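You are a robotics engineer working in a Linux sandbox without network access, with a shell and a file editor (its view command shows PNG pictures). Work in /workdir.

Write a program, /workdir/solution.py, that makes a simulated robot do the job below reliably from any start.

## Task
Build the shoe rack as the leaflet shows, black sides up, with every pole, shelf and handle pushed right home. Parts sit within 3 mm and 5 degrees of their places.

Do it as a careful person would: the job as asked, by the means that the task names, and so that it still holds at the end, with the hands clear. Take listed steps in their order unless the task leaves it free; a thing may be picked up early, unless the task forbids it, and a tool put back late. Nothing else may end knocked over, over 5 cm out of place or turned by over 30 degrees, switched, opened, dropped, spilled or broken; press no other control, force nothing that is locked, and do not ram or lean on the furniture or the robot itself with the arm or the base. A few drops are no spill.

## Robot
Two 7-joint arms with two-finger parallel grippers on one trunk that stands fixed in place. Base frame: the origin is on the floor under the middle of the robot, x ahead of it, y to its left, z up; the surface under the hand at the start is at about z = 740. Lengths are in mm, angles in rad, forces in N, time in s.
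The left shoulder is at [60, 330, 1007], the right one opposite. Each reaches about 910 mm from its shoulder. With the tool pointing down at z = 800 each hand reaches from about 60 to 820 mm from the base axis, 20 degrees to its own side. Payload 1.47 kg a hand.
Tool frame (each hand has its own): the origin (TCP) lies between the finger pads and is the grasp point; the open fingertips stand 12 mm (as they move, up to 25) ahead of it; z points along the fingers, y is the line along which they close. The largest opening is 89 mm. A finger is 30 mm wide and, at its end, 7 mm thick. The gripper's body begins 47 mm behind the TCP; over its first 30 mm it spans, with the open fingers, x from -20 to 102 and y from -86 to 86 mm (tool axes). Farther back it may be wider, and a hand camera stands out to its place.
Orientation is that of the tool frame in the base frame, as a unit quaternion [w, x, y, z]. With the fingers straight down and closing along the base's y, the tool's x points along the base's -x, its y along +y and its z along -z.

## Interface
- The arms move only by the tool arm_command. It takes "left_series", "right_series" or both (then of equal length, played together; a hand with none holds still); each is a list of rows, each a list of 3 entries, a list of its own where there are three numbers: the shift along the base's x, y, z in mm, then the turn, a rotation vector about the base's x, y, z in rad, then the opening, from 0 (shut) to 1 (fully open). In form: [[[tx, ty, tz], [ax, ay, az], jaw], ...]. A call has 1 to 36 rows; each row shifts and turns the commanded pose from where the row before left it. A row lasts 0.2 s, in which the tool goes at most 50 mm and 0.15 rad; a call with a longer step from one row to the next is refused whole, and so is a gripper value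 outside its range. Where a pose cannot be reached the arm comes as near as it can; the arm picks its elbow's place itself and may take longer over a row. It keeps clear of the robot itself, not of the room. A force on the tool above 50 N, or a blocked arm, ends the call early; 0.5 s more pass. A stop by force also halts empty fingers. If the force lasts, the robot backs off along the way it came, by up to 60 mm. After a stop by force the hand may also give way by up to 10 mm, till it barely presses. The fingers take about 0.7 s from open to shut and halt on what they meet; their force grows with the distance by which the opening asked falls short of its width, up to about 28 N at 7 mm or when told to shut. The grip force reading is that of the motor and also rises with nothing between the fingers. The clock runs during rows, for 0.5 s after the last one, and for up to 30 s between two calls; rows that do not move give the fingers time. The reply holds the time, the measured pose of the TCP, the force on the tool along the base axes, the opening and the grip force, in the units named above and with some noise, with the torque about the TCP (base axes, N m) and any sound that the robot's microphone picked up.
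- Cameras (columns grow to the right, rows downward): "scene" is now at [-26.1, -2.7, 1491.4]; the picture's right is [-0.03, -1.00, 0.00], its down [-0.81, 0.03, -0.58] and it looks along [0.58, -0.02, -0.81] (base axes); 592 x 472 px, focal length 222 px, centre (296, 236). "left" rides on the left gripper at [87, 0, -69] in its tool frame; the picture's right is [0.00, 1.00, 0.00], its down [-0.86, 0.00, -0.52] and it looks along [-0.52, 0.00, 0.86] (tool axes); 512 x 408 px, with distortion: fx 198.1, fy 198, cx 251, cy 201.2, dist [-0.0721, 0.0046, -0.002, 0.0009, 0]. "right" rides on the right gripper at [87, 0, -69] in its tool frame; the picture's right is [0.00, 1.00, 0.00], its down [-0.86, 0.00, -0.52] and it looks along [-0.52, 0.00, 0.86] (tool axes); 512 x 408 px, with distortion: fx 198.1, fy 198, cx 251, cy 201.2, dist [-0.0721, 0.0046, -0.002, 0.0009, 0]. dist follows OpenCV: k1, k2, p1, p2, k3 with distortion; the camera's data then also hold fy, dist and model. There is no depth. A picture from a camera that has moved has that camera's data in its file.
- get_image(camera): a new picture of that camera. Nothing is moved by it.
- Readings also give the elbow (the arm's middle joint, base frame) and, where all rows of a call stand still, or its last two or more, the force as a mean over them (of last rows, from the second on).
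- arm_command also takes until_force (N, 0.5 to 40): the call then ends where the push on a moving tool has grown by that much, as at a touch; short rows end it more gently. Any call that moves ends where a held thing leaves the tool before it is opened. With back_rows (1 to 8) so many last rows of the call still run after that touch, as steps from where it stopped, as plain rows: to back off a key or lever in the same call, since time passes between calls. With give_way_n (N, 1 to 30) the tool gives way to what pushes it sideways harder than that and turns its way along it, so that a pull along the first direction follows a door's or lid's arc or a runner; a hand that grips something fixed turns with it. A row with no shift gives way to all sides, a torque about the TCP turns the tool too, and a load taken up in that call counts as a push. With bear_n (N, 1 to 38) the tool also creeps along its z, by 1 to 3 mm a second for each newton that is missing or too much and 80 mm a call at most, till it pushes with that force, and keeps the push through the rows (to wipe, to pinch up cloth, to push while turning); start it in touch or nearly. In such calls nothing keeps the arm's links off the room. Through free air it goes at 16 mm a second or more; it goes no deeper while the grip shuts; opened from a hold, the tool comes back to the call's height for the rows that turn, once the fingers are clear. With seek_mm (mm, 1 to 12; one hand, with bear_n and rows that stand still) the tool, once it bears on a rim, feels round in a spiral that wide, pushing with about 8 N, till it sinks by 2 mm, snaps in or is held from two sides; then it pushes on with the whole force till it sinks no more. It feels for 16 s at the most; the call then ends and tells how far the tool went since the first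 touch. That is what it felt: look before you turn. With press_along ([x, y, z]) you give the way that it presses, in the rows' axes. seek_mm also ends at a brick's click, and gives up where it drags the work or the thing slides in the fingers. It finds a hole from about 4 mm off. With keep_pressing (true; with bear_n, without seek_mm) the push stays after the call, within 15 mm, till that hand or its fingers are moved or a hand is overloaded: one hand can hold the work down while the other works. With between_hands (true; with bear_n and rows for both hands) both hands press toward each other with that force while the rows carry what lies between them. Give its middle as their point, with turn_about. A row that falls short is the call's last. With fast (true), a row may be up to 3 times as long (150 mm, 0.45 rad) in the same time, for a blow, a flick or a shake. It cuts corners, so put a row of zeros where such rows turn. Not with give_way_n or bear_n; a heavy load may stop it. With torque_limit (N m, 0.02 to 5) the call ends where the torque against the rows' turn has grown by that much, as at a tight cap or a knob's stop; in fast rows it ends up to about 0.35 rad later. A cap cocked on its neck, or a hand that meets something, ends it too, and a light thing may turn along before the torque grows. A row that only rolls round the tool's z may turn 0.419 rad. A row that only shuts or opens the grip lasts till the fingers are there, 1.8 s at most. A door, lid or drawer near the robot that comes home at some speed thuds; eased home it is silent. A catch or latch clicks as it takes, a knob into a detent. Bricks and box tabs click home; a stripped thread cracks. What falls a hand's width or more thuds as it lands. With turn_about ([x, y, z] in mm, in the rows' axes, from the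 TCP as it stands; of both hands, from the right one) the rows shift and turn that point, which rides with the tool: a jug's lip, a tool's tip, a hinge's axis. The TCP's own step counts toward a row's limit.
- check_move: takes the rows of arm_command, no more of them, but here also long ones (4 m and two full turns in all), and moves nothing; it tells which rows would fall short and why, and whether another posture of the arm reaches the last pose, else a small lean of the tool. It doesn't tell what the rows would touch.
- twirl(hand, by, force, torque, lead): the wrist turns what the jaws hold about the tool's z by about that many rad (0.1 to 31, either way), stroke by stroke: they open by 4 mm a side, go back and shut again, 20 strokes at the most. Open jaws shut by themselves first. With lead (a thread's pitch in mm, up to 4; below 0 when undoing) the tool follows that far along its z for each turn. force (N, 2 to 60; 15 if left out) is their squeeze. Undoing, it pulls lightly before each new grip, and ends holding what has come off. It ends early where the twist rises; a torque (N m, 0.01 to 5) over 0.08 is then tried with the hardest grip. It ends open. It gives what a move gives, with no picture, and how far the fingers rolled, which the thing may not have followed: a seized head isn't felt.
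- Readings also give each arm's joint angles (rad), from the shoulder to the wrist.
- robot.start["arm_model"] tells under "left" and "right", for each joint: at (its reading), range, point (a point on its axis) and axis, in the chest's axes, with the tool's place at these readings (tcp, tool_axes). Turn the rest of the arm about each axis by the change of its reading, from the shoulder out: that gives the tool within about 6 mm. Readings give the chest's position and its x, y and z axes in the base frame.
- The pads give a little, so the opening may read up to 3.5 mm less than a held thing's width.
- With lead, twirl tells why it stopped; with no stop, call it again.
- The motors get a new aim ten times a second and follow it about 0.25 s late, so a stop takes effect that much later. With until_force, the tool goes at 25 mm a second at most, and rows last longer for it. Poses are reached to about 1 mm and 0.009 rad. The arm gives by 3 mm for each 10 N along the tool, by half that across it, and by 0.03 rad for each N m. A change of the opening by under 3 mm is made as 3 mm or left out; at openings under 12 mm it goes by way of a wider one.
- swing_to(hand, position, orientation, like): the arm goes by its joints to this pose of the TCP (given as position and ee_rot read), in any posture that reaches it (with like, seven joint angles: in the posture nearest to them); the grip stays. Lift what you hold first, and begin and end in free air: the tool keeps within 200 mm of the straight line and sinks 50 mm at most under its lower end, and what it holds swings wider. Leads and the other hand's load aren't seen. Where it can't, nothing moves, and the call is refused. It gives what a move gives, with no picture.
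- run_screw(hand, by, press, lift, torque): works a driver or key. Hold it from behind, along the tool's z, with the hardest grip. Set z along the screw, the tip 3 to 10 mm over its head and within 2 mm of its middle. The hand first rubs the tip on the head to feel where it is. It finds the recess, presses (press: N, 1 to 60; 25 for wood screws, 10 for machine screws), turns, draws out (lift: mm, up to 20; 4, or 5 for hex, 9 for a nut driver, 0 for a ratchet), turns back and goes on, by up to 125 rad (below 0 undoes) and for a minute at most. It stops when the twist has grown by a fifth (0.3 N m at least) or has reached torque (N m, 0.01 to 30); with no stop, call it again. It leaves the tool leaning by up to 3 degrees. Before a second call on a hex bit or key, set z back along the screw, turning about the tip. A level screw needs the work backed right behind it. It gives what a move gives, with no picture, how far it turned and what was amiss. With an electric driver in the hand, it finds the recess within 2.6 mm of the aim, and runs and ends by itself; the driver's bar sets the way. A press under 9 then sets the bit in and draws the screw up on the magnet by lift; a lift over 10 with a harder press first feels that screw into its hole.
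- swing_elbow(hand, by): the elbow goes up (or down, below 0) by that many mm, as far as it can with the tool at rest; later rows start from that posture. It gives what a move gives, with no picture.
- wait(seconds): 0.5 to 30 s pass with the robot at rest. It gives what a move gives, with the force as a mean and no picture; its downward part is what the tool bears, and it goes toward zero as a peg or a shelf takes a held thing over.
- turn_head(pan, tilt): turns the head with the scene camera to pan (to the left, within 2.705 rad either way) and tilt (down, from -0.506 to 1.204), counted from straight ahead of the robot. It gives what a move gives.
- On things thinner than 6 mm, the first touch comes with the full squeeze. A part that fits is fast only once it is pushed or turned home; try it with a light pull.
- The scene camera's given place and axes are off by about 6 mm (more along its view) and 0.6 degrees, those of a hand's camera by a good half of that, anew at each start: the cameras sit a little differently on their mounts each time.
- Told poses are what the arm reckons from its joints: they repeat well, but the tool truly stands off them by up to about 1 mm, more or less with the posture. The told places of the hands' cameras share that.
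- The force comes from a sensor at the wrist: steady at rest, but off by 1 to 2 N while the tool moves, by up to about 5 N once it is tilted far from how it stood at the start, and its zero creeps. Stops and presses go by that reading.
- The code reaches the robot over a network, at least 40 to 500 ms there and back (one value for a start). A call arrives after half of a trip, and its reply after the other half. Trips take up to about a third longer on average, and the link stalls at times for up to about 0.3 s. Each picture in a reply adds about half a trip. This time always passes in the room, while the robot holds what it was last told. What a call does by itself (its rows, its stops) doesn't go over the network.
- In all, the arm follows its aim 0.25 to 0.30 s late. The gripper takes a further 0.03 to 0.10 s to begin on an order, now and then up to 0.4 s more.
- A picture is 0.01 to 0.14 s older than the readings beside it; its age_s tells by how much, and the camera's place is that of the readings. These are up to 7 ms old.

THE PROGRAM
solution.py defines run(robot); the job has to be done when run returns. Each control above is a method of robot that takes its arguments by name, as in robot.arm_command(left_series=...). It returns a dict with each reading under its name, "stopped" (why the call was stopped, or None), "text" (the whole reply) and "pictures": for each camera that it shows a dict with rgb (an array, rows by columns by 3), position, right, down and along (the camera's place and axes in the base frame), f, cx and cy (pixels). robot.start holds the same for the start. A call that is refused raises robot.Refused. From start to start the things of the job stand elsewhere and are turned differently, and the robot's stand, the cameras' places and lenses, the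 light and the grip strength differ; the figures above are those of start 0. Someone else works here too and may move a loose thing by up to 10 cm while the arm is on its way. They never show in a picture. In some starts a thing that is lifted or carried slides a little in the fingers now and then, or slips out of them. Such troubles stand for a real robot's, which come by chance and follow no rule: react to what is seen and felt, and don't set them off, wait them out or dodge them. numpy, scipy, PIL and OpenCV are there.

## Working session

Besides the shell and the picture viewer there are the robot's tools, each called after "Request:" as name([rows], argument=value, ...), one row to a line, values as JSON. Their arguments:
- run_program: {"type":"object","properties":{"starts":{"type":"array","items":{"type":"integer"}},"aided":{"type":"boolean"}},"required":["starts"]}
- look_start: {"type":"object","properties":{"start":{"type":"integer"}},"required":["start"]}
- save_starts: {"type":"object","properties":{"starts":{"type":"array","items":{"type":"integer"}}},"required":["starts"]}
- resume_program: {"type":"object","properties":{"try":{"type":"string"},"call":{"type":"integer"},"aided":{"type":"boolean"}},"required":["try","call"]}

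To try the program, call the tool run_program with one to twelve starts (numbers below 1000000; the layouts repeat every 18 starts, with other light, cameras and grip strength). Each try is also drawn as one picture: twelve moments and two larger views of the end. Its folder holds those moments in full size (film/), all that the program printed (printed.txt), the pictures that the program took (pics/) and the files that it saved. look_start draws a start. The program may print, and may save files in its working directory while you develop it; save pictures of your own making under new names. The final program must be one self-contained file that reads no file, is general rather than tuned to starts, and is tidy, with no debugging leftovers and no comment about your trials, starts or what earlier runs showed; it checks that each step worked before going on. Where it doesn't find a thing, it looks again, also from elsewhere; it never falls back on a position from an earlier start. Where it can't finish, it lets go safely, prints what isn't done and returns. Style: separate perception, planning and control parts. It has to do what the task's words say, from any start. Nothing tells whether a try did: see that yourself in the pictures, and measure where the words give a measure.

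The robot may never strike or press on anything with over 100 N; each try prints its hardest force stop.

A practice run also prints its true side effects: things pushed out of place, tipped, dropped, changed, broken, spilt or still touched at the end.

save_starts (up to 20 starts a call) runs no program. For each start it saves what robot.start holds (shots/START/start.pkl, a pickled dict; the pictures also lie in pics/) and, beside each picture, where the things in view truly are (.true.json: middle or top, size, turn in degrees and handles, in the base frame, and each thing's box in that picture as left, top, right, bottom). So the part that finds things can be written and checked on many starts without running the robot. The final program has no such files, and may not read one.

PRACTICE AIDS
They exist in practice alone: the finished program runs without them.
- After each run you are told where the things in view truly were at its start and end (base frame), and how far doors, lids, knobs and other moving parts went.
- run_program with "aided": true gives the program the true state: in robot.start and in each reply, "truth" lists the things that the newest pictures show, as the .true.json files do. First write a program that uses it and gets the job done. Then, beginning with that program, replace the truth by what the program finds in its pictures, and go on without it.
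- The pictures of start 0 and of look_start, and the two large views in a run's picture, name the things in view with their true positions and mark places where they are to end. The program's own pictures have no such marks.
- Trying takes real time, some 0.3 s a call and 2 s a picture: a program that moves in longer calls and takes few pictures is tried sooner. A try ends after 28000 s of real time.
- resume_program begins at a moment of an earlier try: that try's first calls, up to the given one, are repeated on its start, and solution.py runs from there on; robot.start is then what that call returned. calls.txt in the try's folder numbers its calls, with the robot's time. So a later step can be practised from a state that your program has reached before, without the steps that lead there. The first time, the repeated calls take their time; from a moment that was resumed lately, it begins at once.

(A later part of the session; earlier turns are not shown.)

View /workdir/tmp/a.png

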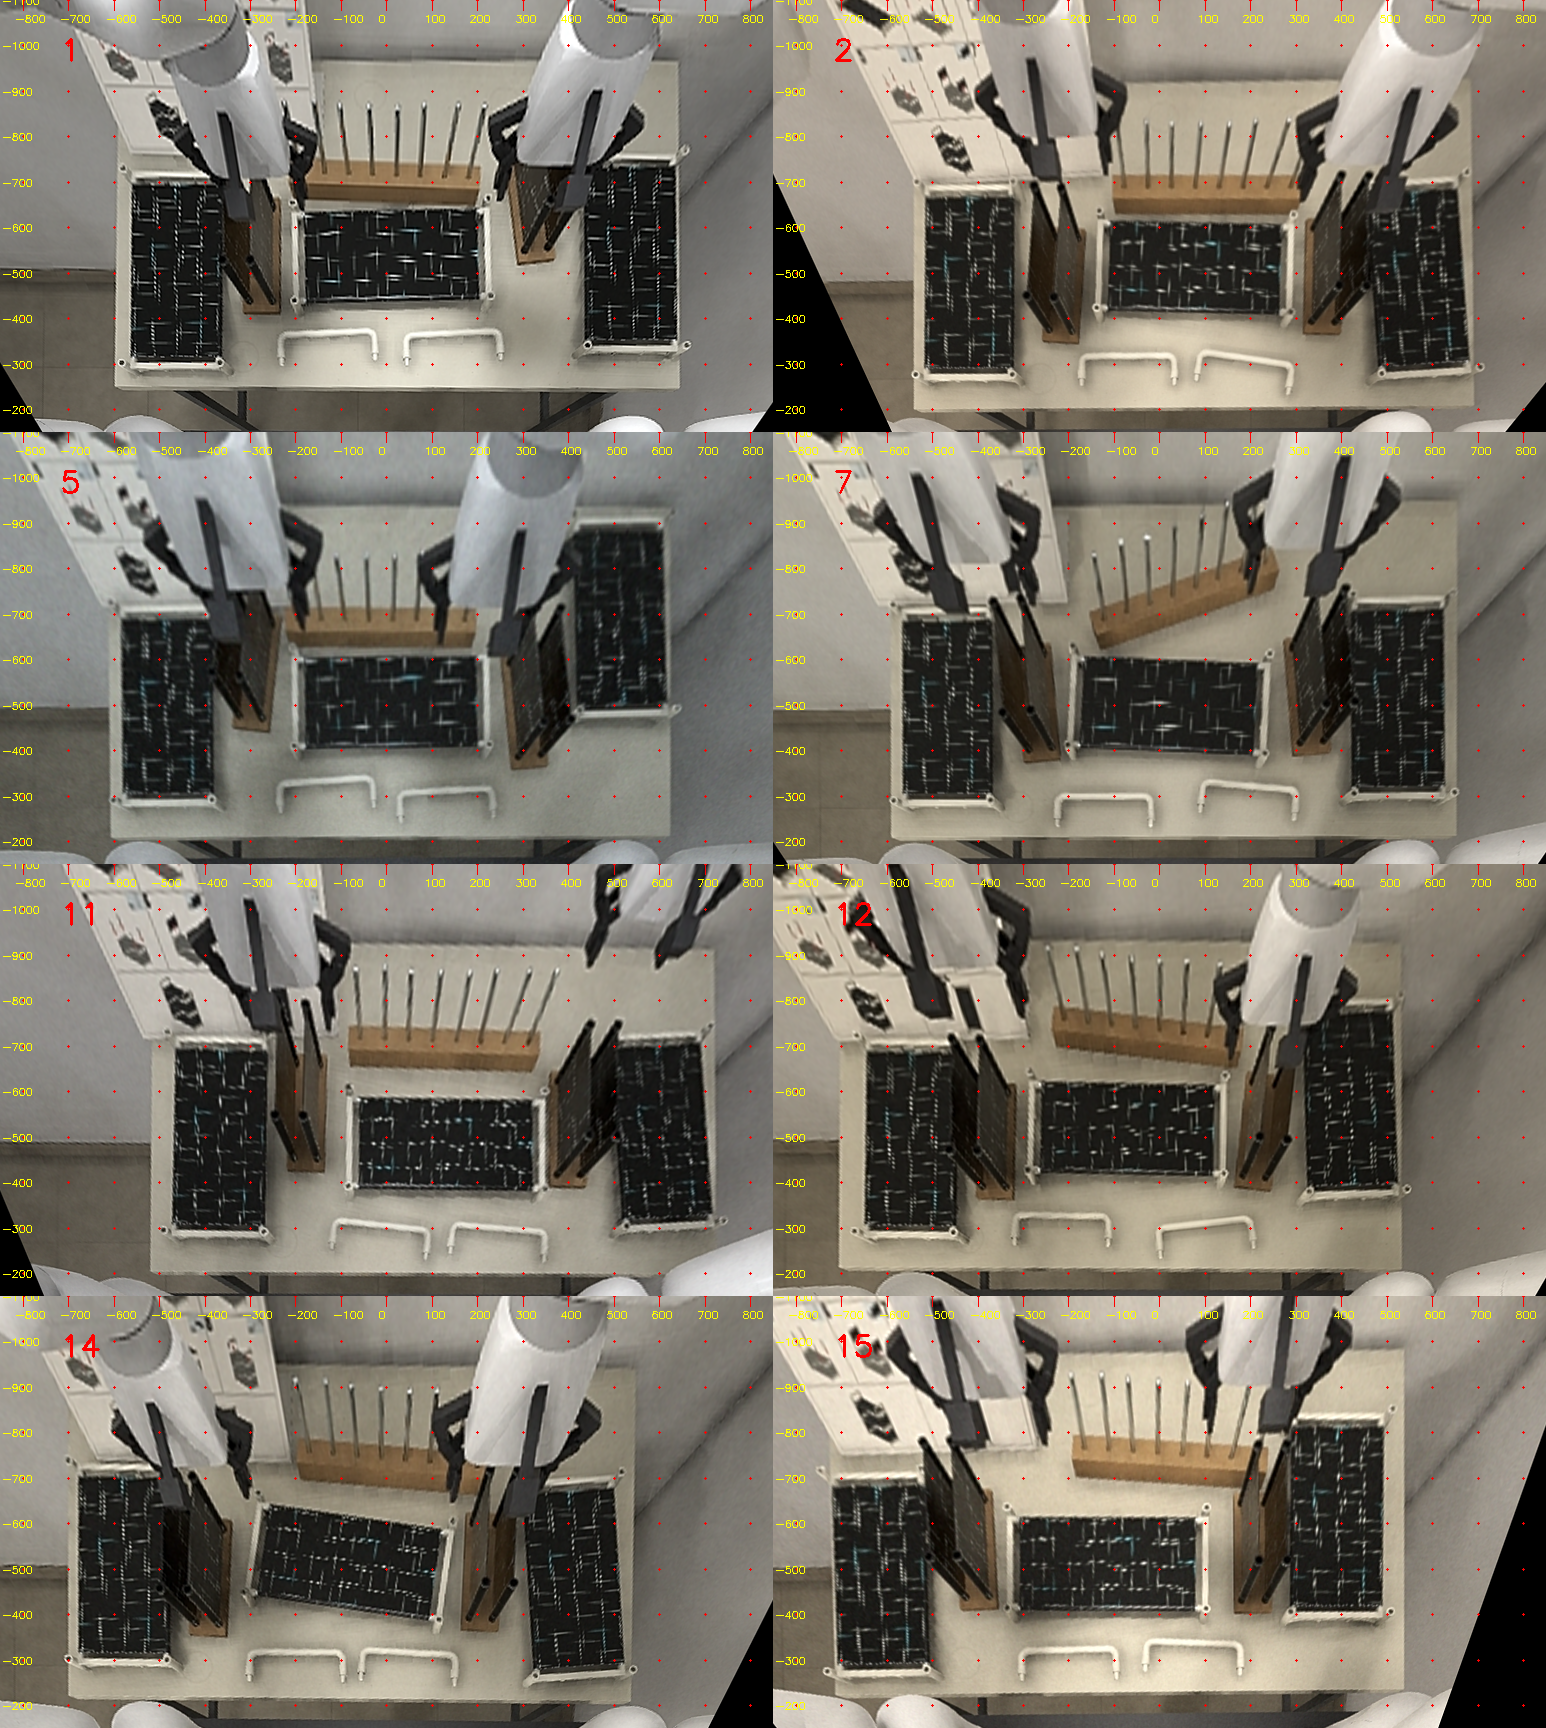

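View /workdir/tmp/b.png

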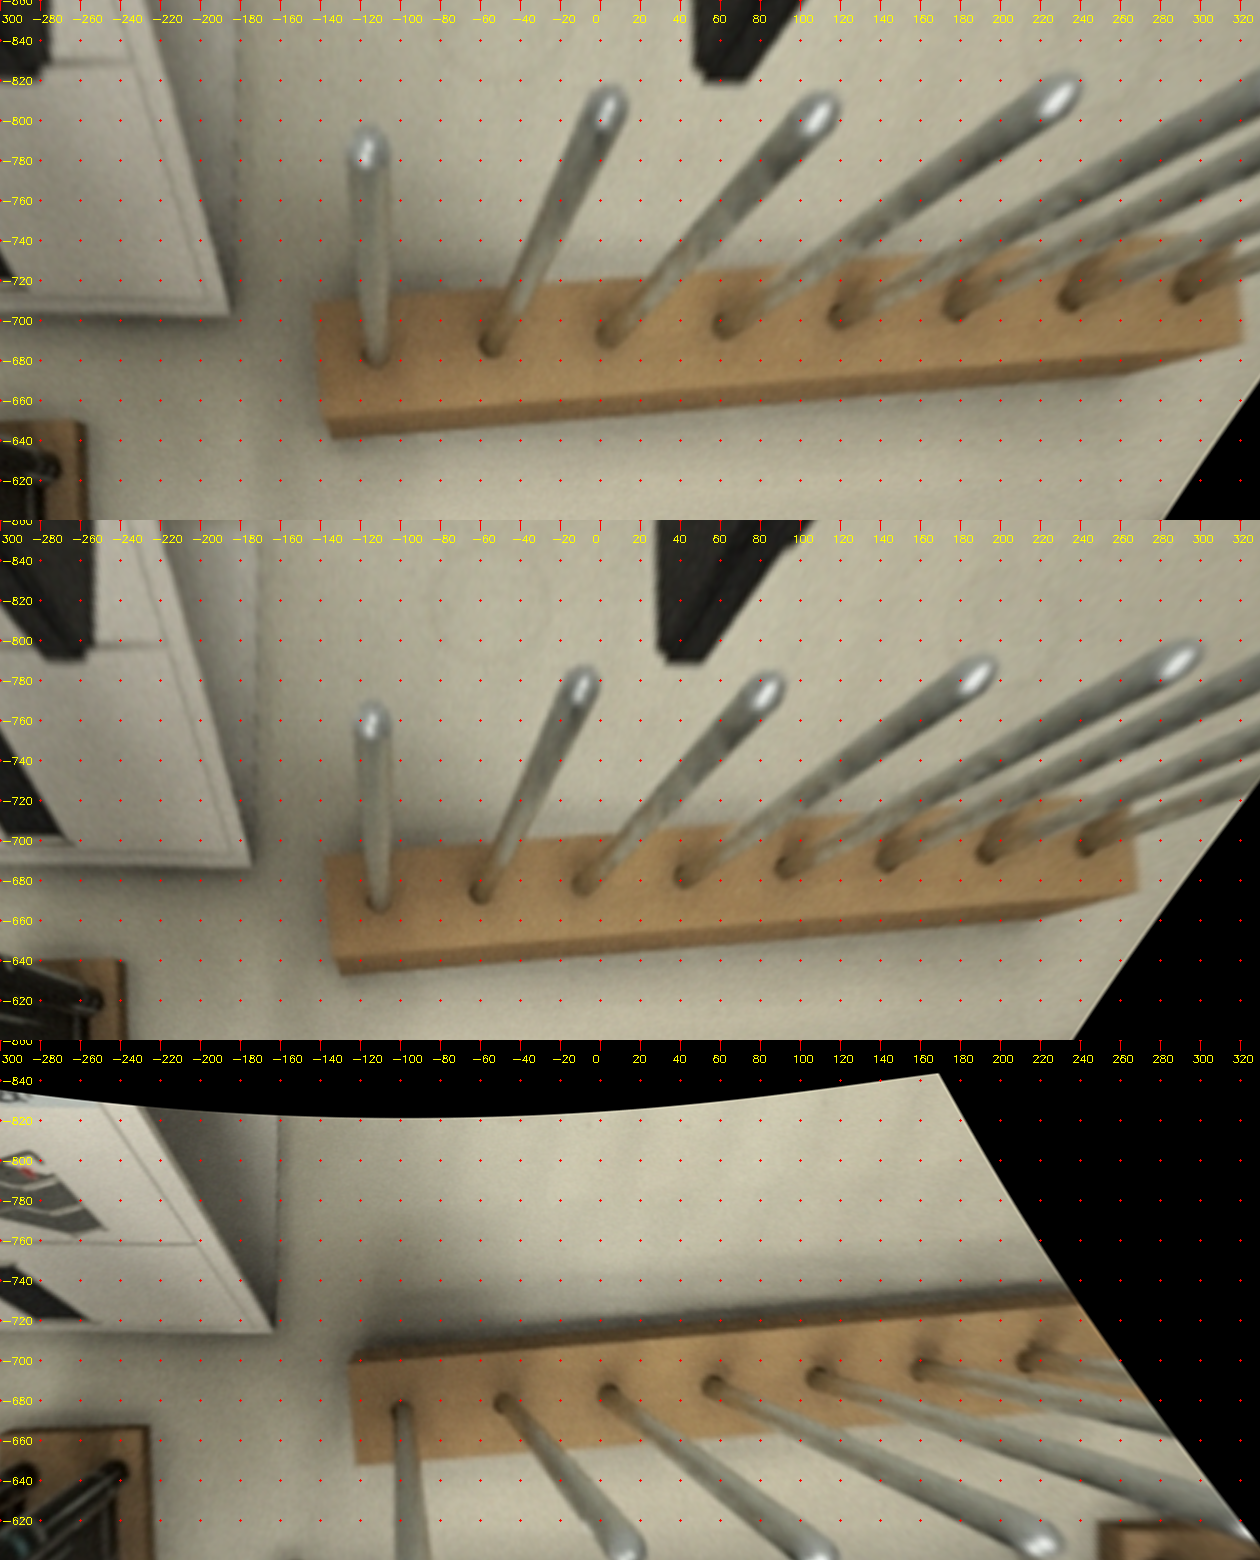

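```bash
cd /workdir; ls; ls tools runs; cat tools/cam.py; cat tools/kin.py; cat tools/explib.py; cat tools/up.py
```

```text
pics
runs
shots
solution.py
start0
tmp
tools
runs:
002_start1
003_start0
004_start0
005_start0
006_start0
007_start0
008_start0
009_start0

tools:
cam.py
explib.py
kin.py
layouts.py
up.py
import numpy as np, cv2, pickle, json
class Cam:
    def __init__(s,p):
        s.rgb=p['rgb']; s.pos=np.array(p['position'],float)
        R=np.array([p['right'],p['down'],p['along']],float).T
        u,_,v=np.linalg.svd(R); s.R=u@v
        s.fx=p['f']; s.fy=p.get('fy',p['f']); s.cx=p['cx']; s.cy=p['cy']; s.dist=np.array(p.get('dist',[0]*5),float)
    def proj(s,P):
        q=(np.asarray(P,float)-s.pos)@s.R
        x=q[...,0]/q[...,2]; y=q[...,1]/q[...,2]; r2=x*x+y*y
        k1,k2,p1,p2,k3=s.dist; g=1+r2*(k1+r2*(k2+r2*k3))
        xd=x*g+2*p1*x*y+p2*(r2+2*x*x); yd=y*g+p1*(r2+2*y*y)+2*p2*x*y
        uv=np.stack([xd*s.fx+s.cx,yd*s.fy+s.cy],-1)
        uv[(q[...,2]<1)|(r2>5)]=-1e4
        return uv
    def ray(s,uv):
        uv=np.asarray(uv,float); xd=(uv[...,0]-s.cx)/s.fx; yd=(uv[...,1]-s.cy)/s.fy
        x,y=xd.copy(),yd.copy(); k1,k2,p1,p2,k3=s.dist
        for _ in range(20):
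            r2=x*x+y*y; g=1+r2*(k1+r2*(k2+r2*k3))
            x,y=(xd-2*p1*x*y-p2*(r2+2*x*x))/g,(yd-p1*(r2+2*y*y)-2*p2*x*y)/g
        d=np.stack([x,y,np.ones_like(x)],-1)@s.R.T
        return d/np.linalg.norm(d,axis=-1,keepdims=True)
    def plane(s,o,a,b,ra,rb,res):
        A,B=np.meshgrid(np.arange(*ra,res),np.arange(*rb,res))
        P=np.array(o,float)+A[...,None]*np.array(a,float)+B[...,None]*np.array(b,float)
        uv=s.proj(P).astype(np.float32)
        return cv2.remap(s.rgb,uv[...,0],uv[...,1],cv2.INTER_CUBIC)
def load(f):
    if f.endswith('.pkl'): return Cam(pickle.load(open(f,'rb')))
    p=json.load(open(f[:-4]+'.json')); p['rgb']=cv2.imread(f)[:,:,::-1].copy(); return Cam(p)
def grid(im,ra,rb,res,step=10):
    im=im[:,:,::-1].copy()
    for a in range(int(np.ceil(ra[0]/step))*step,int(ra[1]),step):
        u=int(round((a-ra[0])/res)); cv2.line(im,(u,0),(u,10),(0,0,255)); cv2.putText(im,str(a),(u-8,22),0,0.35,(0,255,255))
        for b in range(int(np.ceil(rb[0]/step))*step,int(rb[1]),step):
            v=int(round((b-rb[0])/res)); cv2.circle(im,(u,v),1,(0,0,255),-1)
    for b in range(int(np.ceil(rb[0]/step))*step,int(rb[1]),step):
        v=int(round((b-rb[0])/res)); cv2.putText(im,str(b),(2,v+4),0,0.35,(0,255,255))
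    return im
import numpy as np
from scipy.spatial.transform import Rotation as Rot
def fk(m,q):
    R=np.eye(3); t=np.zeros(3); ax=[];pt=[]
    for a,p,at,qq in zip(m['axis'],m['point'],m['at'],q):
        a=np.array(a)/np.linalg.norm(a); p=np.array(p)
        ax.append(R@a); pt.append(R@p+t)
        r=Rot.from_rotvec(a*(qq-at)).as_matrix()
        t=R@(p-r@p)+t; R=R@r
    tcp=R@np.array(m['tcp'])+t
    J=np.array([np.r_[np.cross(a,tcp-p),a] for a,p in zip(ax,pt)]).T
    return tcp+[0,0,1007],R@np.array(m['tool_axes']).T,J,np.array(pt)+[0,0,1007]
import numpy as np, cv2, pickle, json
from scipy.spatial.transform import Rotation as Rot
DOWN=Rot.from_quat([0,1,0,0])
def rz(a): return Rot.from_rotvec([0,0,np.radians(a)])
def ry(a): return Rot.from_rotvec([0,np.radians(a),0])
def rx(a): return Rot.from_rotvec([np.radians(a),0,0])
class X:
    def __init__(s,robot):
        s.r=robot; s.last=robot.start; s.jaw={h:robot.start[h+'_opening']/89 for h in ('left','right')}; s.n=0
        s.c={h:s.pose(h) for h in s.jaw}
        for h in s.jaw:
            if s.jaw[h]>0.98: s.jaw[h]=1.0
            elif robot.start[h+'_finger_force']>10: s.jaw[h]=0.0
    def pose(s,h):
        q=s.last[h+'_ee_rot']; return np.array(s.last[h+'_position'],float),Rot.from_quat([q[1],q[2],q[3],q[0]])
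    def rows(s,h,p,R,step=40,jaw=None):
        p0,R0=s.c[h]
        if R is None: R=R0
        s.c[h]=(np.array(p,float),R)
        d=np.array(p,float)-p0; rv=(R*R0.inv()).as_rotvec()
        n=int(max(1,np.ceil(np.linalg.norm(d)/step),np.ceil(np.linalg.norm(rv)/0.14)))
        if jaw is not None: s.jaw[h]=jaw
        return [[(d/n).tolist(),(rv/n).tolist(),s.jaw[h]] for _ in range(n)]
    def cmd(s,verbose=False,**kw):
        s.last=s.r.arm_command(**kw)
        if verbose: print(s.last['text'])
        else: s.extra()
        return s.last
    def extra(s):
        for l in s.last['text'].split('\n'):
            if not l.startswith(('clock','left_','right_','chest','head pan','left joints allow','right joints allow')): print('  >>',l)
    def bear(s,h,n,rows=3,**kw):
        r=s.cmd(**{h+'_series':[[[0,0,0],[0,0,0],s.jaw[h]]]*rows},bear_n=n,**kw)
        pp,RR=s.pose(h)
        print(h,'bear',n,'at',pp,'rerr',np.round((RR*s.c[h][1].inv()).as_rotvec(),3),'F',r[h+'_contact_force'],'T',r[h+'_wrist_torque'],'open',r[h+'_opening'],'t',r['clock'])
        s.c[h]=(pp,s.c[h][1]); return r
    def go(s,h,p,R=None,step=40,jaw=None,verbose=False,retry=2,**kw):
        rows=s.rows(h,p,R,step,jaw)
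        for i in range(0,len(rows),36):
            r=s.cmd(verbose,**{h+'_series':rows[i:i+36]},**kw)
        pp,RR=s.pose(h)
        if r['stopped'] or 'bear_n' in kw: s.c[h]=(pp,s.c[h][1])
        elif np.linalg.norm(pp-p)>3 and np.linalg.norm(r[h+'_contact_force'])<3 and retry:
            print('SHORT',pp,p); s.c[h]=s.pose(h); return s.go(h,p,R,step,retry=retry-1)
        print(h,'to',np.round(p,1),'at',pp,'rerr',None if R is None else np.round((R*RR.inv()).magnitude(),3),'F',r[h+'_contact_force'],'T',r[h+'_wrist_torque'],'open',r[h+'_opening'],r[h+'_finger_force'],'t',r['clock'])
        return r
    def grip(s,h,j):
        s.jaw[h]=j
        r=s.cmd(**{h+'_series':[[[0,0,0],[0,0,0],j]]*3})
        print(h,'grip',r[h+'_opening'],r[h+'_finger_force'],'F',r[h+'_contact_force'])
        return r
    def pic(s,c,name):
        r=s.r.get_image(camera=c); p=r['pictures'][c]
        d=dict(p); d['reply']={k:v for k,v in r.items() if k!='pictures'}
        pickle.dump(d,open(name+'.pkl','wb'))
        cv2.imwrite(name+'.png',p['rgb'][:,:,::-1]); return r

def tr(x,names=('cloth shelf',),cam='scene',f=lambda t:True):
    r=x.r.get_image(camera=cam)
    for t in r['truth']:
        if t['name'] in names and f(t): print('   ',t['name'],t['centre'],t['yaw'],t['tilt'],t['foot_top_z'])
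import sys,cv2,numpy as np
# up.py out scale [rot] files...
out=sys.argv[1]; sc=float(sys.argv[2]); ims=[]
for f in sys.argv[3:]:
    crop=None
    if ':' in f: f,c=f.split(':'); crop=[int(v) for v in c.split(',')]
    im=cv2.imread(f)
    if crop: im=im[crop[1]:crop[3],crop[0]:crop[2]]
    if im.shape[1]!=592 or crop: im=im[::-1,::-1] if 'scene' not in f and 'film' not in f else im
    ims.append(cv2.resize(im,None,fx=sc,fy=sc,interpolation=cv2.INTER_CUBIC))
H=max(i.shape[0] for i in ims); W=max(i.shape[1] for i in ims)
ims=[cv2.copyMakeBorder(i,0,H-i.shape[0],0,W-i.shape[1],0) for i in ims]
nc=max(1,min(len(ims),1700//W))
while len(ims)%nc: ims.append(ims[0]*0)
cv2.imwrite(out,np.vstack([np.hstack(ims[i:i+nc]) for i in range(0,len(ims),nc)]))
```

View /workdir/start0/pics/000_scene.png

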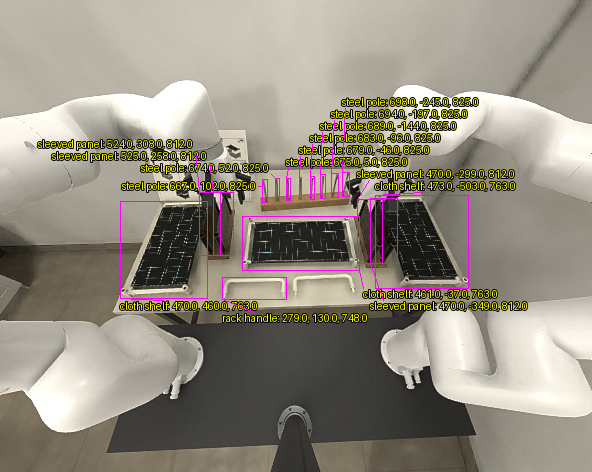

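```bash
cd /workdir; for d in runs/00[3-9]*; do echo $d; ls $d | tr '\n' ' '; echo; done; cat solution.py | tail -60; cat tools/layouts.py; python3 tools/layouts.py | head -80
```

```text
runs/003_start0
calls.txt film film.png h0.pkl h0.png leaf0.pkl leaf0.png leaf1.pkl leaf1.png p0.pkl p0.png pics pole0.pkl pole0.png printed.txt scene0.pkl scene0.png sh0.pkl sh0.png sh1.pkl sh1.png solution.py 
runs/004_start0
calls.txt e0.pkl e0.png e1.pkl e1.png e10.pkl e10.png e2.pkl e2.png e3.pkl e3.png e4.pkl e4.png e5.pkl e5.png e6.pkl e6.png e7.pkl e7.png e8.pkl e8.png e9.pkl e9.png film film.png pics printed.txt solution.py 
runs/005_start0
calls.txt film film.png g0.pkl g0.png g1.pkl g1.png g2.pkl g2.png g785.pkl g785.png g800.pkl g800.png g830.pkl g830.png g900.pkl g900.png pics printed.txt solution.py 
runs/006_start0
calls.txt film film.png pics printed.txt solution.py 
runs/007_start0
a0.pkl a0.png a1.pkl a1.png b0.pkl b0.png b1.pkl b1.png c0.pkl c0.png c1.pkl c1.png calls.txt d0.pkl d0.png d1.pkl d1.png e0.pkl e0.png e1.pkl e1.png f0.pkl f0.png f1.pkl f1.png film film.png g0.pkl g0.png g1.pkl g1.png pics printed.txt solution.py 
runs/008_start0
c0.pkl c0.png c1.pkl c1.png calls.txt e0.pkl e0.png e1.pkl e1.png f0.pkl f0.png f1.pkl f1.png film film.png g0.pkl g0.png g1.pkl g1.png h0.pkl h0.png h1.pkl h1.png pics printed.txt solution.py 
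runs/009_start0
calls.txt film film.png hand0.pkl hand0.png hand1.pkl hand1.png hand2.pkl hand2.png p0.pkl p0.png p1.pkl p1.png p1025.pkl p1025.png p2.pkl p2.png p3.pkl p3.png p4.pkl p4.png p895.pkl p895.png p925.pkl p925.png p975.pkl p975.png pics printed.txt solution.py stiff.pkl 
            print('SHORT',pp,p); s.c[h]=s.pose(h); return s.go(h,p,R,step,retry=retry-1)
        print(h,'to',np.round(p,1),'at',pp,'rerr',None if R is None else np.round((R*RR.inv()).magnitude(),3),'F',r[h+'_contact_force'],'T',r[h+'_wrist_torque'],'open',r[h+'_opening'],r[h+'_finger_force'],'t',r['clock'])
        return r
    def grip(s,h,j):
        s.jaw[h]=j
        r=s.cmd(**{h+'_series':[[[0,0,0],[0,0,0],j]]*3})
        print(h,'grip',r[h+'_opening'],r[h+'_finger_force'],'F',r[h+'_contact_force'])
        return r
    def pic(s,c,name):
        r=s.r.get_image(camera=c); p=r['pictures'][c]
        d=dict(p); d['reply']={k:v for k,v in r.items() if k!='pictures'}
        pickle.dump(d,open(name+'.pkl','wb'))
        cv2.imwrite(name+'.png',p['rgb'][:,:,::-1]); return r

def tr(x,names=('cloth shelf',),cam='scene',f=lambda t:True):
    r=x.r.get_image(camera=cam)
    for t in r['truth']:
        if t['name'] in names and f(t): print('   ',t['name'],t['centre'],t['yaw'],t['tilt'],t['foot_top_z'])
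def frame(z,xx):
    z=np.array(z,float); xx=np.array(xx,float); return Rot.from_matrix(np.array([xx,np.cross(z,xx),z]).T)
def run(robot):
    x=X(robot)
    x.go('left',[430,200,1200],DOWN)
    x.go('right',[380,-100,1000],DOWN)
    x.go('right',[380,30,950],frame([0,1,0],[-1,0,0]),jaw=0.3)
    x.go('left',[440,-50,1180],DOWN); x.pic('left','hand0'); print(x.last['right_joint angles'])
    x.go('right',[380,30,950],frame([0,1,0],[0,0,1])); x.pic('left','hand1'); print(x.last['right_joint angles'])
    x.grip('right',1.0); x.pic('left','hand2')
    x.go('left',[430,200,1200],DOWN)
    x.go('right',[380,-100,1050],frame([0,1,0],[-1,0,0]))
    x.go('right',[300,-400,1100],DOWN)
    # panel
    R=rz(2)*DOWN
    x.go('left',[525,258,960],R,jaw=0.3); x.pic('left','p0')
    x.go('left',[525,258,875],R,step=10); x.pic('left','p1')
    x.grip('left',0); x.pic('left','p2')
    for z in (895,925,975,1025):
        x.go('left',[525,258,z],R,step=10); x.pic('left','p%d'%z)
        tr(x,('sleeved panel',),'left',lambda t:t['centre'][1]>0)
    x.go('left',[470,100,1025],R); x.pic('left','p3')
    x.go('right',[400,-150,1000],rz(90)*DOWN); x.pic('right','p4')
    x.go('right',[300,-400,1100],DOWN)
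    x.go('left',[525,258,1025],R)
    x.go('left',[525,258,870],R,step=5,until_force=3)
    x.grip('left',0.3)
    x.go('left',[525,258,1000],R)
    x.grip('left',0)
    data=[]
    for p,R in (([300,270,770],DOWN),([620,-37+140,770],DOWN),([620,-37+140,770],ry(-20)*rz(60)*DOWN),([330,330,770],rx(-20)*rz(90)*DOWN)):
        x.go('left',[p[0],p[1],1000],R)
        x.go('left',[p[0],p[1],800],R)
        x.go('left',[p[0],p[1],750],R,step=5,until_force=3)
        data.append({k:v for k,v in x.last.items() if k not in('pictures','truth')})
        for i in range(6):
            r=x.go('left',x.c['left'][0]-[0,0,2.5],R,retry=0)
            data.append({k:v for k,v in x.last.items() if k not in('pictures','truth')})
            if r['left_contact_force'][2]>25: break
        data.append(None)
        x.go('left',[p[0],p[1],1000],R)
    pickle.dump((data,robot.start['arm_model']),open('stiff.pkl','wb'))
import json,glob
for s in range(18):
    th={}
    for c in ['scene','left','right']:
        for t in json.load(open(f'shots/{s}/pics/000_{c}.true.json'))['things']:
            th[(t['name'],tuple(t['centre']))]=t
    print('--',s)
    for n in sorted(set(k[0] for k in th)):
        L=sorted([t for k,t in th.items() if k[0]==n],key=lambda t:t['centre'][1])
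        print(n,set(tuple(t['size']) for t in L),' '.join('(%d,%d,%d|%d,%d)'%(*t['centre'],t['yaw'],t['tilt']) for t in L))
-- 0
cloth shelf {(423.0, 219.0, 46.0)} (473,-503,763|-1,0) (461,-37,763|-90,0) (470,460,763|1,0)
rack handle {(17.0, 220.0, 78.0)} (279,130,748|-1,92)
sleeved panel {(19.0, 222.0, 120.0)} (470,-349,812|-90,0) (470,-299,812|-90,0) (525,258,812|-88,0) (524,308,812|-88,0)
steel pole {(10.0, 10.0, 158.0)} (698,-245,825|-86,2) (694,-197,825|-86,2) (689,-144,825|-86,2) (683,-96,825|-86,2) (679,-46,825|-86,2) (675,5,825|-86,2) (674,52,825|-86,2) (667,102,825|-86,2)
-- 1
cloth shelf {(423.0, 219.0, 46.0)} (534,-512,763|0,0) (529,-8,763|-88,0) (494,447,763|0,0)
rack handle {(17.0, 220.0, 78.0)} (346,129,748|3,92)
sleeved panel {(19.0, 222.0, 120.0)} (660,-333,812|-83,0) (654,-283,812|-83,0) (543,250,812|-90,0) (543,300,812|-90,0)
steel pole {(10.0, 10.0, 158.0)} (687,-167,825|-92,2) (689,-119,825|-92,2) (690,-65,825|-92,2) (689,-17,825|-92,2) (690,33,825|-92,2) (692,83,825|-92,2) (696,131,825|-92,2) (695,181,825|-92,2)
-- 2
cloth shelf {(423.0, 219.0, 46.0)} (472,-548,763|3,0) (501,-74,763|-92,0) (471,409,763|0,0)
rack handle {(17.0, 220.0, 78.0)} (293,71,748|0,92)
sleeved panel {(19.0, 222.0, 120.0)} (492,-383,812|-92,0) (494,-333,812|-92,0) (476,186,812|-94,0) (480,236,812|-94,0)
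steel pole {(10.0, 10.0, 158.0)} (662,-276,825|-91,2) (663,-228,825|-91,2) (662,-174,825|-91,2) (660,-126,825|-91,2) (661,-76,825|-91,2) (662,-25,825|-91,2) (665,22,825|-91,2) (663,73,825|-91,2)
-- 3
cloth shelf {(423.0, 219.0, 46.0)} (504,-453,763|-1,0) (482,37,763|-92,0) (468,514,763|1,0)
rack handle {(17.0, 220.0, 78.0)} (281,183,748|6,92)
sleeved panel {(19.0, 222.0, 120.0)} (534,-290,812|-88,0) (533,-240,812|-88,0) (549,298,812|-92,0) (550,348,812|-92,0)
steel pole {(10.0, 10.0, 158.0)} (669,-167,825|-94,2) (672,-120,825|-94,2) (675,-66,825|-94,2) (675,-18,825|-94,2) (679,32,825|-94,2) (682,83,825|-94,2) (688,130,825|-94,2) (689,180,825|-94,2)
-- 4
cloth shelf {(423.0, 219.0, 46.0)} (490,-511,763|0,0) (484,-45,763|-90,0) (479,466,763|1,0)
rack handle {(17.0, 220.0, 78.0)} (294,97,748|-4,92)
sleeved panel {(19.0, 222.0, 120.0)} (457,-351,812|-91,0) (458,-301,812|-91,0) (494,240,812|-98,0) (501,290,812|-98,0)
steel pole {(10.0, 10.0, 158.0)} (672,-225,825|-92,2) (674,-177,825|-93,2) (675,-123,825|-92,2) (674,-75,825|-92,2) (676,-25,825|-92,2) (678,26,825|-92,2) (683,73,825|-92,2) (683,124,825|-93,2)
-- 5
cloth shelf {(423.0, 219.0, 46.0)} (662,-508,763|-179,0) (486,-18,763|-89,0) (475,455,763|0,0)
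rack handle {(17.0, 220.0, 78.0)} (301,123,748|3,92)
sleeved panel {(19.0, 222.0, 120.0)} (485,-336,812|-85,0) (480,-287,812|-85,0) (562,248,812|-97,0) (568,298,812|-97,0)
steel pole {(10.0, 10.0, 158.0)} (651,-173,825|-90,2) (651,-125,825|-90,2) (650,-71,825|-90,2) (648,-23,825|-90,2) (648,27,825|-90,2) (648,78,825|-90,2) (650,125,825|-90,2) (648,176,825|-90,2)
-- 6
cloth shelf {(423.0, 219.0, 46.0)} (446,-478,763|1,0) (480,-13,763|-92,0) (468,462,763|-2,0)
rack handle {(17.0, 220.0, 78.0)} (297,164,748|0,92)
sleeved panel {(19.0, 222.0, 120.0)} (509,-322,812|-86,0) (505,-272,812|-86,0) (519,245,812|-86,0) (516,294,812|-86,0)
steel pole {(10.0, 10.0, 158.0)} (693,-203,825|-92,2) (695,-155,825|-92,2) (695,-101,825|-92,2) (694,-53,825|-92,2) (695,-3,825|-92,2) (697,48,825|-92,2) (700,95,825|-92,2) (699,145,825|-92,2)
-- 7
cloth shelf {(423.0, 219.0, 46.0)} (486,-493,763|0,0) (477,-14,763|-93,0) (475,455,763|0,0)
rack handle {(17.0, 220.0, 78.0)} (267,124,748|0,92)
sleeved panel {(19.0, 222.0, 120.0)} (512,-339,812|-85,0) (507,-289,812|-85,0) (500,247,812|-85,0) (496,296,812|-85,0)
steel pole {(10.0, 10.0, 158.0)} (763,-211,825|-71,2) (748,-166,825|-71,2) (729,-115,825|-71,2) (711,-70,825|-71,2) (695,-23,825|-71,2) (678,25,825|-71,2) (665,70,825|-71,2) (647,117,825|-71,2)
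-- 8
cloth shelf {(423.0, 219.0, 46.0)} (501,-504,763|2,0) (476,-22,763|-90,0) (481,455,763|-178,0)
rack handle {(17.0, 220.0, 78.0)} (285,97,748|3,92)
sleeved panel {(19.0, 222.0, 120.0)} (552,-326,812|-89,0) (551,-276,812|-89,0) (475,251,812|-92,0) (476,301,812|-92,0)
steel pole {(10.0, 10.0, 158.0)} (670,-205,825|-98,2) (677,-158,825|-98,2) (683,-104,825|-98,2) (687,-56,825|-98,2) (694,-7,825|-98,2) (701,44,825|-98,2) (710,90,825|-98,2) (715,141,825|-98,2)
-- 9
cloth shelf {(423.0, 219.0, 46.0)} (462,-534,763|7,0) (480,-70,763|-90,0) (475,405,763|0,0)
rack handle {(17.0, 220.0, 78.0)} (292,93,748|-6,92)
sleeved panel {(19.0, 222.0, 120.0)} (551,-365,812|-91,0) (552,-315,812|-91,0) (555,204,812|-86,0) (552,254,812|-86,0)
steel pole {(10.0, 10.0, 158.0)} (650,-254,825|-93,2) (653,-206,825|-93,2) (655,-152,825|-93,2) (655,-104,825|-93,2) (657,-54,825|-93,2) (660,-3,825|-93,2) (665,44,825|-93,2) (665,95,825|-93,2)
-- 10
cloth shelf {(423.0, 219.0, 46.0)} (549,-495,763|0,0) (480,-20,763|-90,0) (446,461,763|-3,0)
rack handle {(17.0, 220.0, 78.0)} (299,176,748|-9,92)
sleeved panel {(19.0, 222.0, 120.0)} (527,-337,812|-85,0) (523,-288,812|-85,0) (524,239,812|-97,0) (530,289,812|-97,0)
steel pole {(10.0, 10.0, 158.0)} (657,-208,825|-97,2) (663,-161,825|-97,2) (668,-107,825|-97,2) (671,-59,825|-97,2) (677,-9,825|-97,2) (683,41,825|-97,2) (691,88,825|-97,2) (695,138,825|-97,2)
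-- 11
cloth shelf {(423.0, 219.0, 46.0)} (504,-596,763|4,0) (474,-136,763|-90,0) (481,337,763|-1,0)
rack handle {(17.0, 220.0, 78.0)} (282,2,748|-6,92)
sleeved panel {(19.0, 222.0, 120.0)} (522,-432,812|-91,0) (522,-382,812|-91,0) (552,135,812|-91,0) (553,185,812|-91,0)
steel pole {(10.0, 10.0, 158.0)} (681,-307,825|-91,2) (682,-259,825|-91,2) (681,-205,825|-91,2) (680,-157,825|-91,2) (681,-107,825|-91,2) (681,-56,825|-91,2) (685,-9,825|-91,2) (683,42,825|-91,2)
-- 12
cloth shelf {(423.0, 219.0, 46.0)} (562,-409,763|-178,0) (498,65,763|-91,0) (472,522,763|0,0)
rack handle {(17.0, 220.0, 78.0)} (294,208,748|-1,92)
sleeved panel {(19.0, 222.0, 120.0)} (505,-246,812|-96,0) (510,-196,812|-96,0) (483,327,812|-91,0) (484,377,812|-91,0)
steel pole {(10.0, 10.0, 158.0)} (681,-152,825|-96,2) (687,-105,825|-97,2) (692,-51,825|-96,2) (694,-3,825|-96,2) (700,47,825|-96,2) (706,97,825|-96,2) (713,144,825|-96,2) (717,195,825|-97,2)
-- 13
cloth shelf {(423.0, 219.0, 46.0)} (454,-497,763|0,0) (510,-30,763|-94,0) (441,461,763|2,0)
rack handle {(17.0, 220.0, 78.0)} (286,122,748|-9,92)
sleeved panel {(19.0, 222.0, 120.0)} (615,-344,812|-86,0) (612,-294,812|-86,0) (487,245,812|-99,0) (494,294,812|-99,0)
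steel pole {(10.0, 10.0, 158.0)} (727,-221,825|-82,2) (721,-173,825|-82,2) (712,-120,825|-82,2) (703,-73,825|-82,2) (696,-23,825|-82,2) (690,27,825|-82,2) (686,74,825|-82,2) (676,124,825|-82,2)
-- 14
cloth shelf {(423.0, 219.0, 46.0)} (456,-394,763|4,0) (488,80,763|-98,0) (475,555,763|0,0)
rack handle {(17.0, 220.0, 78.0)} (279,196,748|0,92)
sleeved panel {(19.0, 222.0, 120.0)} (483,-231,812|-92,0) (484,-181,812|-92,0) (465,359,812|-92,0) (467,409,812|-92,0)
steel pole {(10.0, 10.0, 158.0)} (683,-185,825|-94,2) (687,-137,825|-94,2) (690,-83,825|-94,2) (690,-35,825|-94,2) (694,15,825|-94,2) (698,65,825|-94,2) (704,112,825|-94,2) (705,163,825|-94,2)
-- 15
cloth shelf {(423.0, 219.0, 46.0)} (556,-379,763|-1,0) (467,98,763|-91,0) (447,572,763|0,0)
rack handle {(17.0, 220.0, 78.0)} (270,186,748|1,92)
sleeved panel {(19.0, 222.0, 120.0)} (500,-235,812|-90,0) (500,-185,812|-90,0) (514,358,812|-88,0) (512,408,812|-88,0)
steel pole {(10.0, 10.0, 158.0)} (669,-208,825|-94,2) (673,-160,825|-95,2) (676,-106,825|-94,2) (677,-58,825|-94,2) (681,-8,825|-94,2) (684,42,825|-94,2) (690,89,825|-94,2) (692,140,825|-94,2)
```

```bash
cd /workdir; mkdir -p tmp; python3 tools/up.py tmp/a.png 1.1 runs/003_start0/{h0,leaf0,leaf1,p0,pole0,sh0}.png; python3 tools/up.py tmp/b.png 1.1 runs/009_start0/{p0,p1,p975,p3,p4,hand1}.png;  python3 tools/up.py tmp/c.png 1.1 runs/004_start0/{e0,e1,e2,e3,e5,e7}.png
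```

```text
(no output)
```

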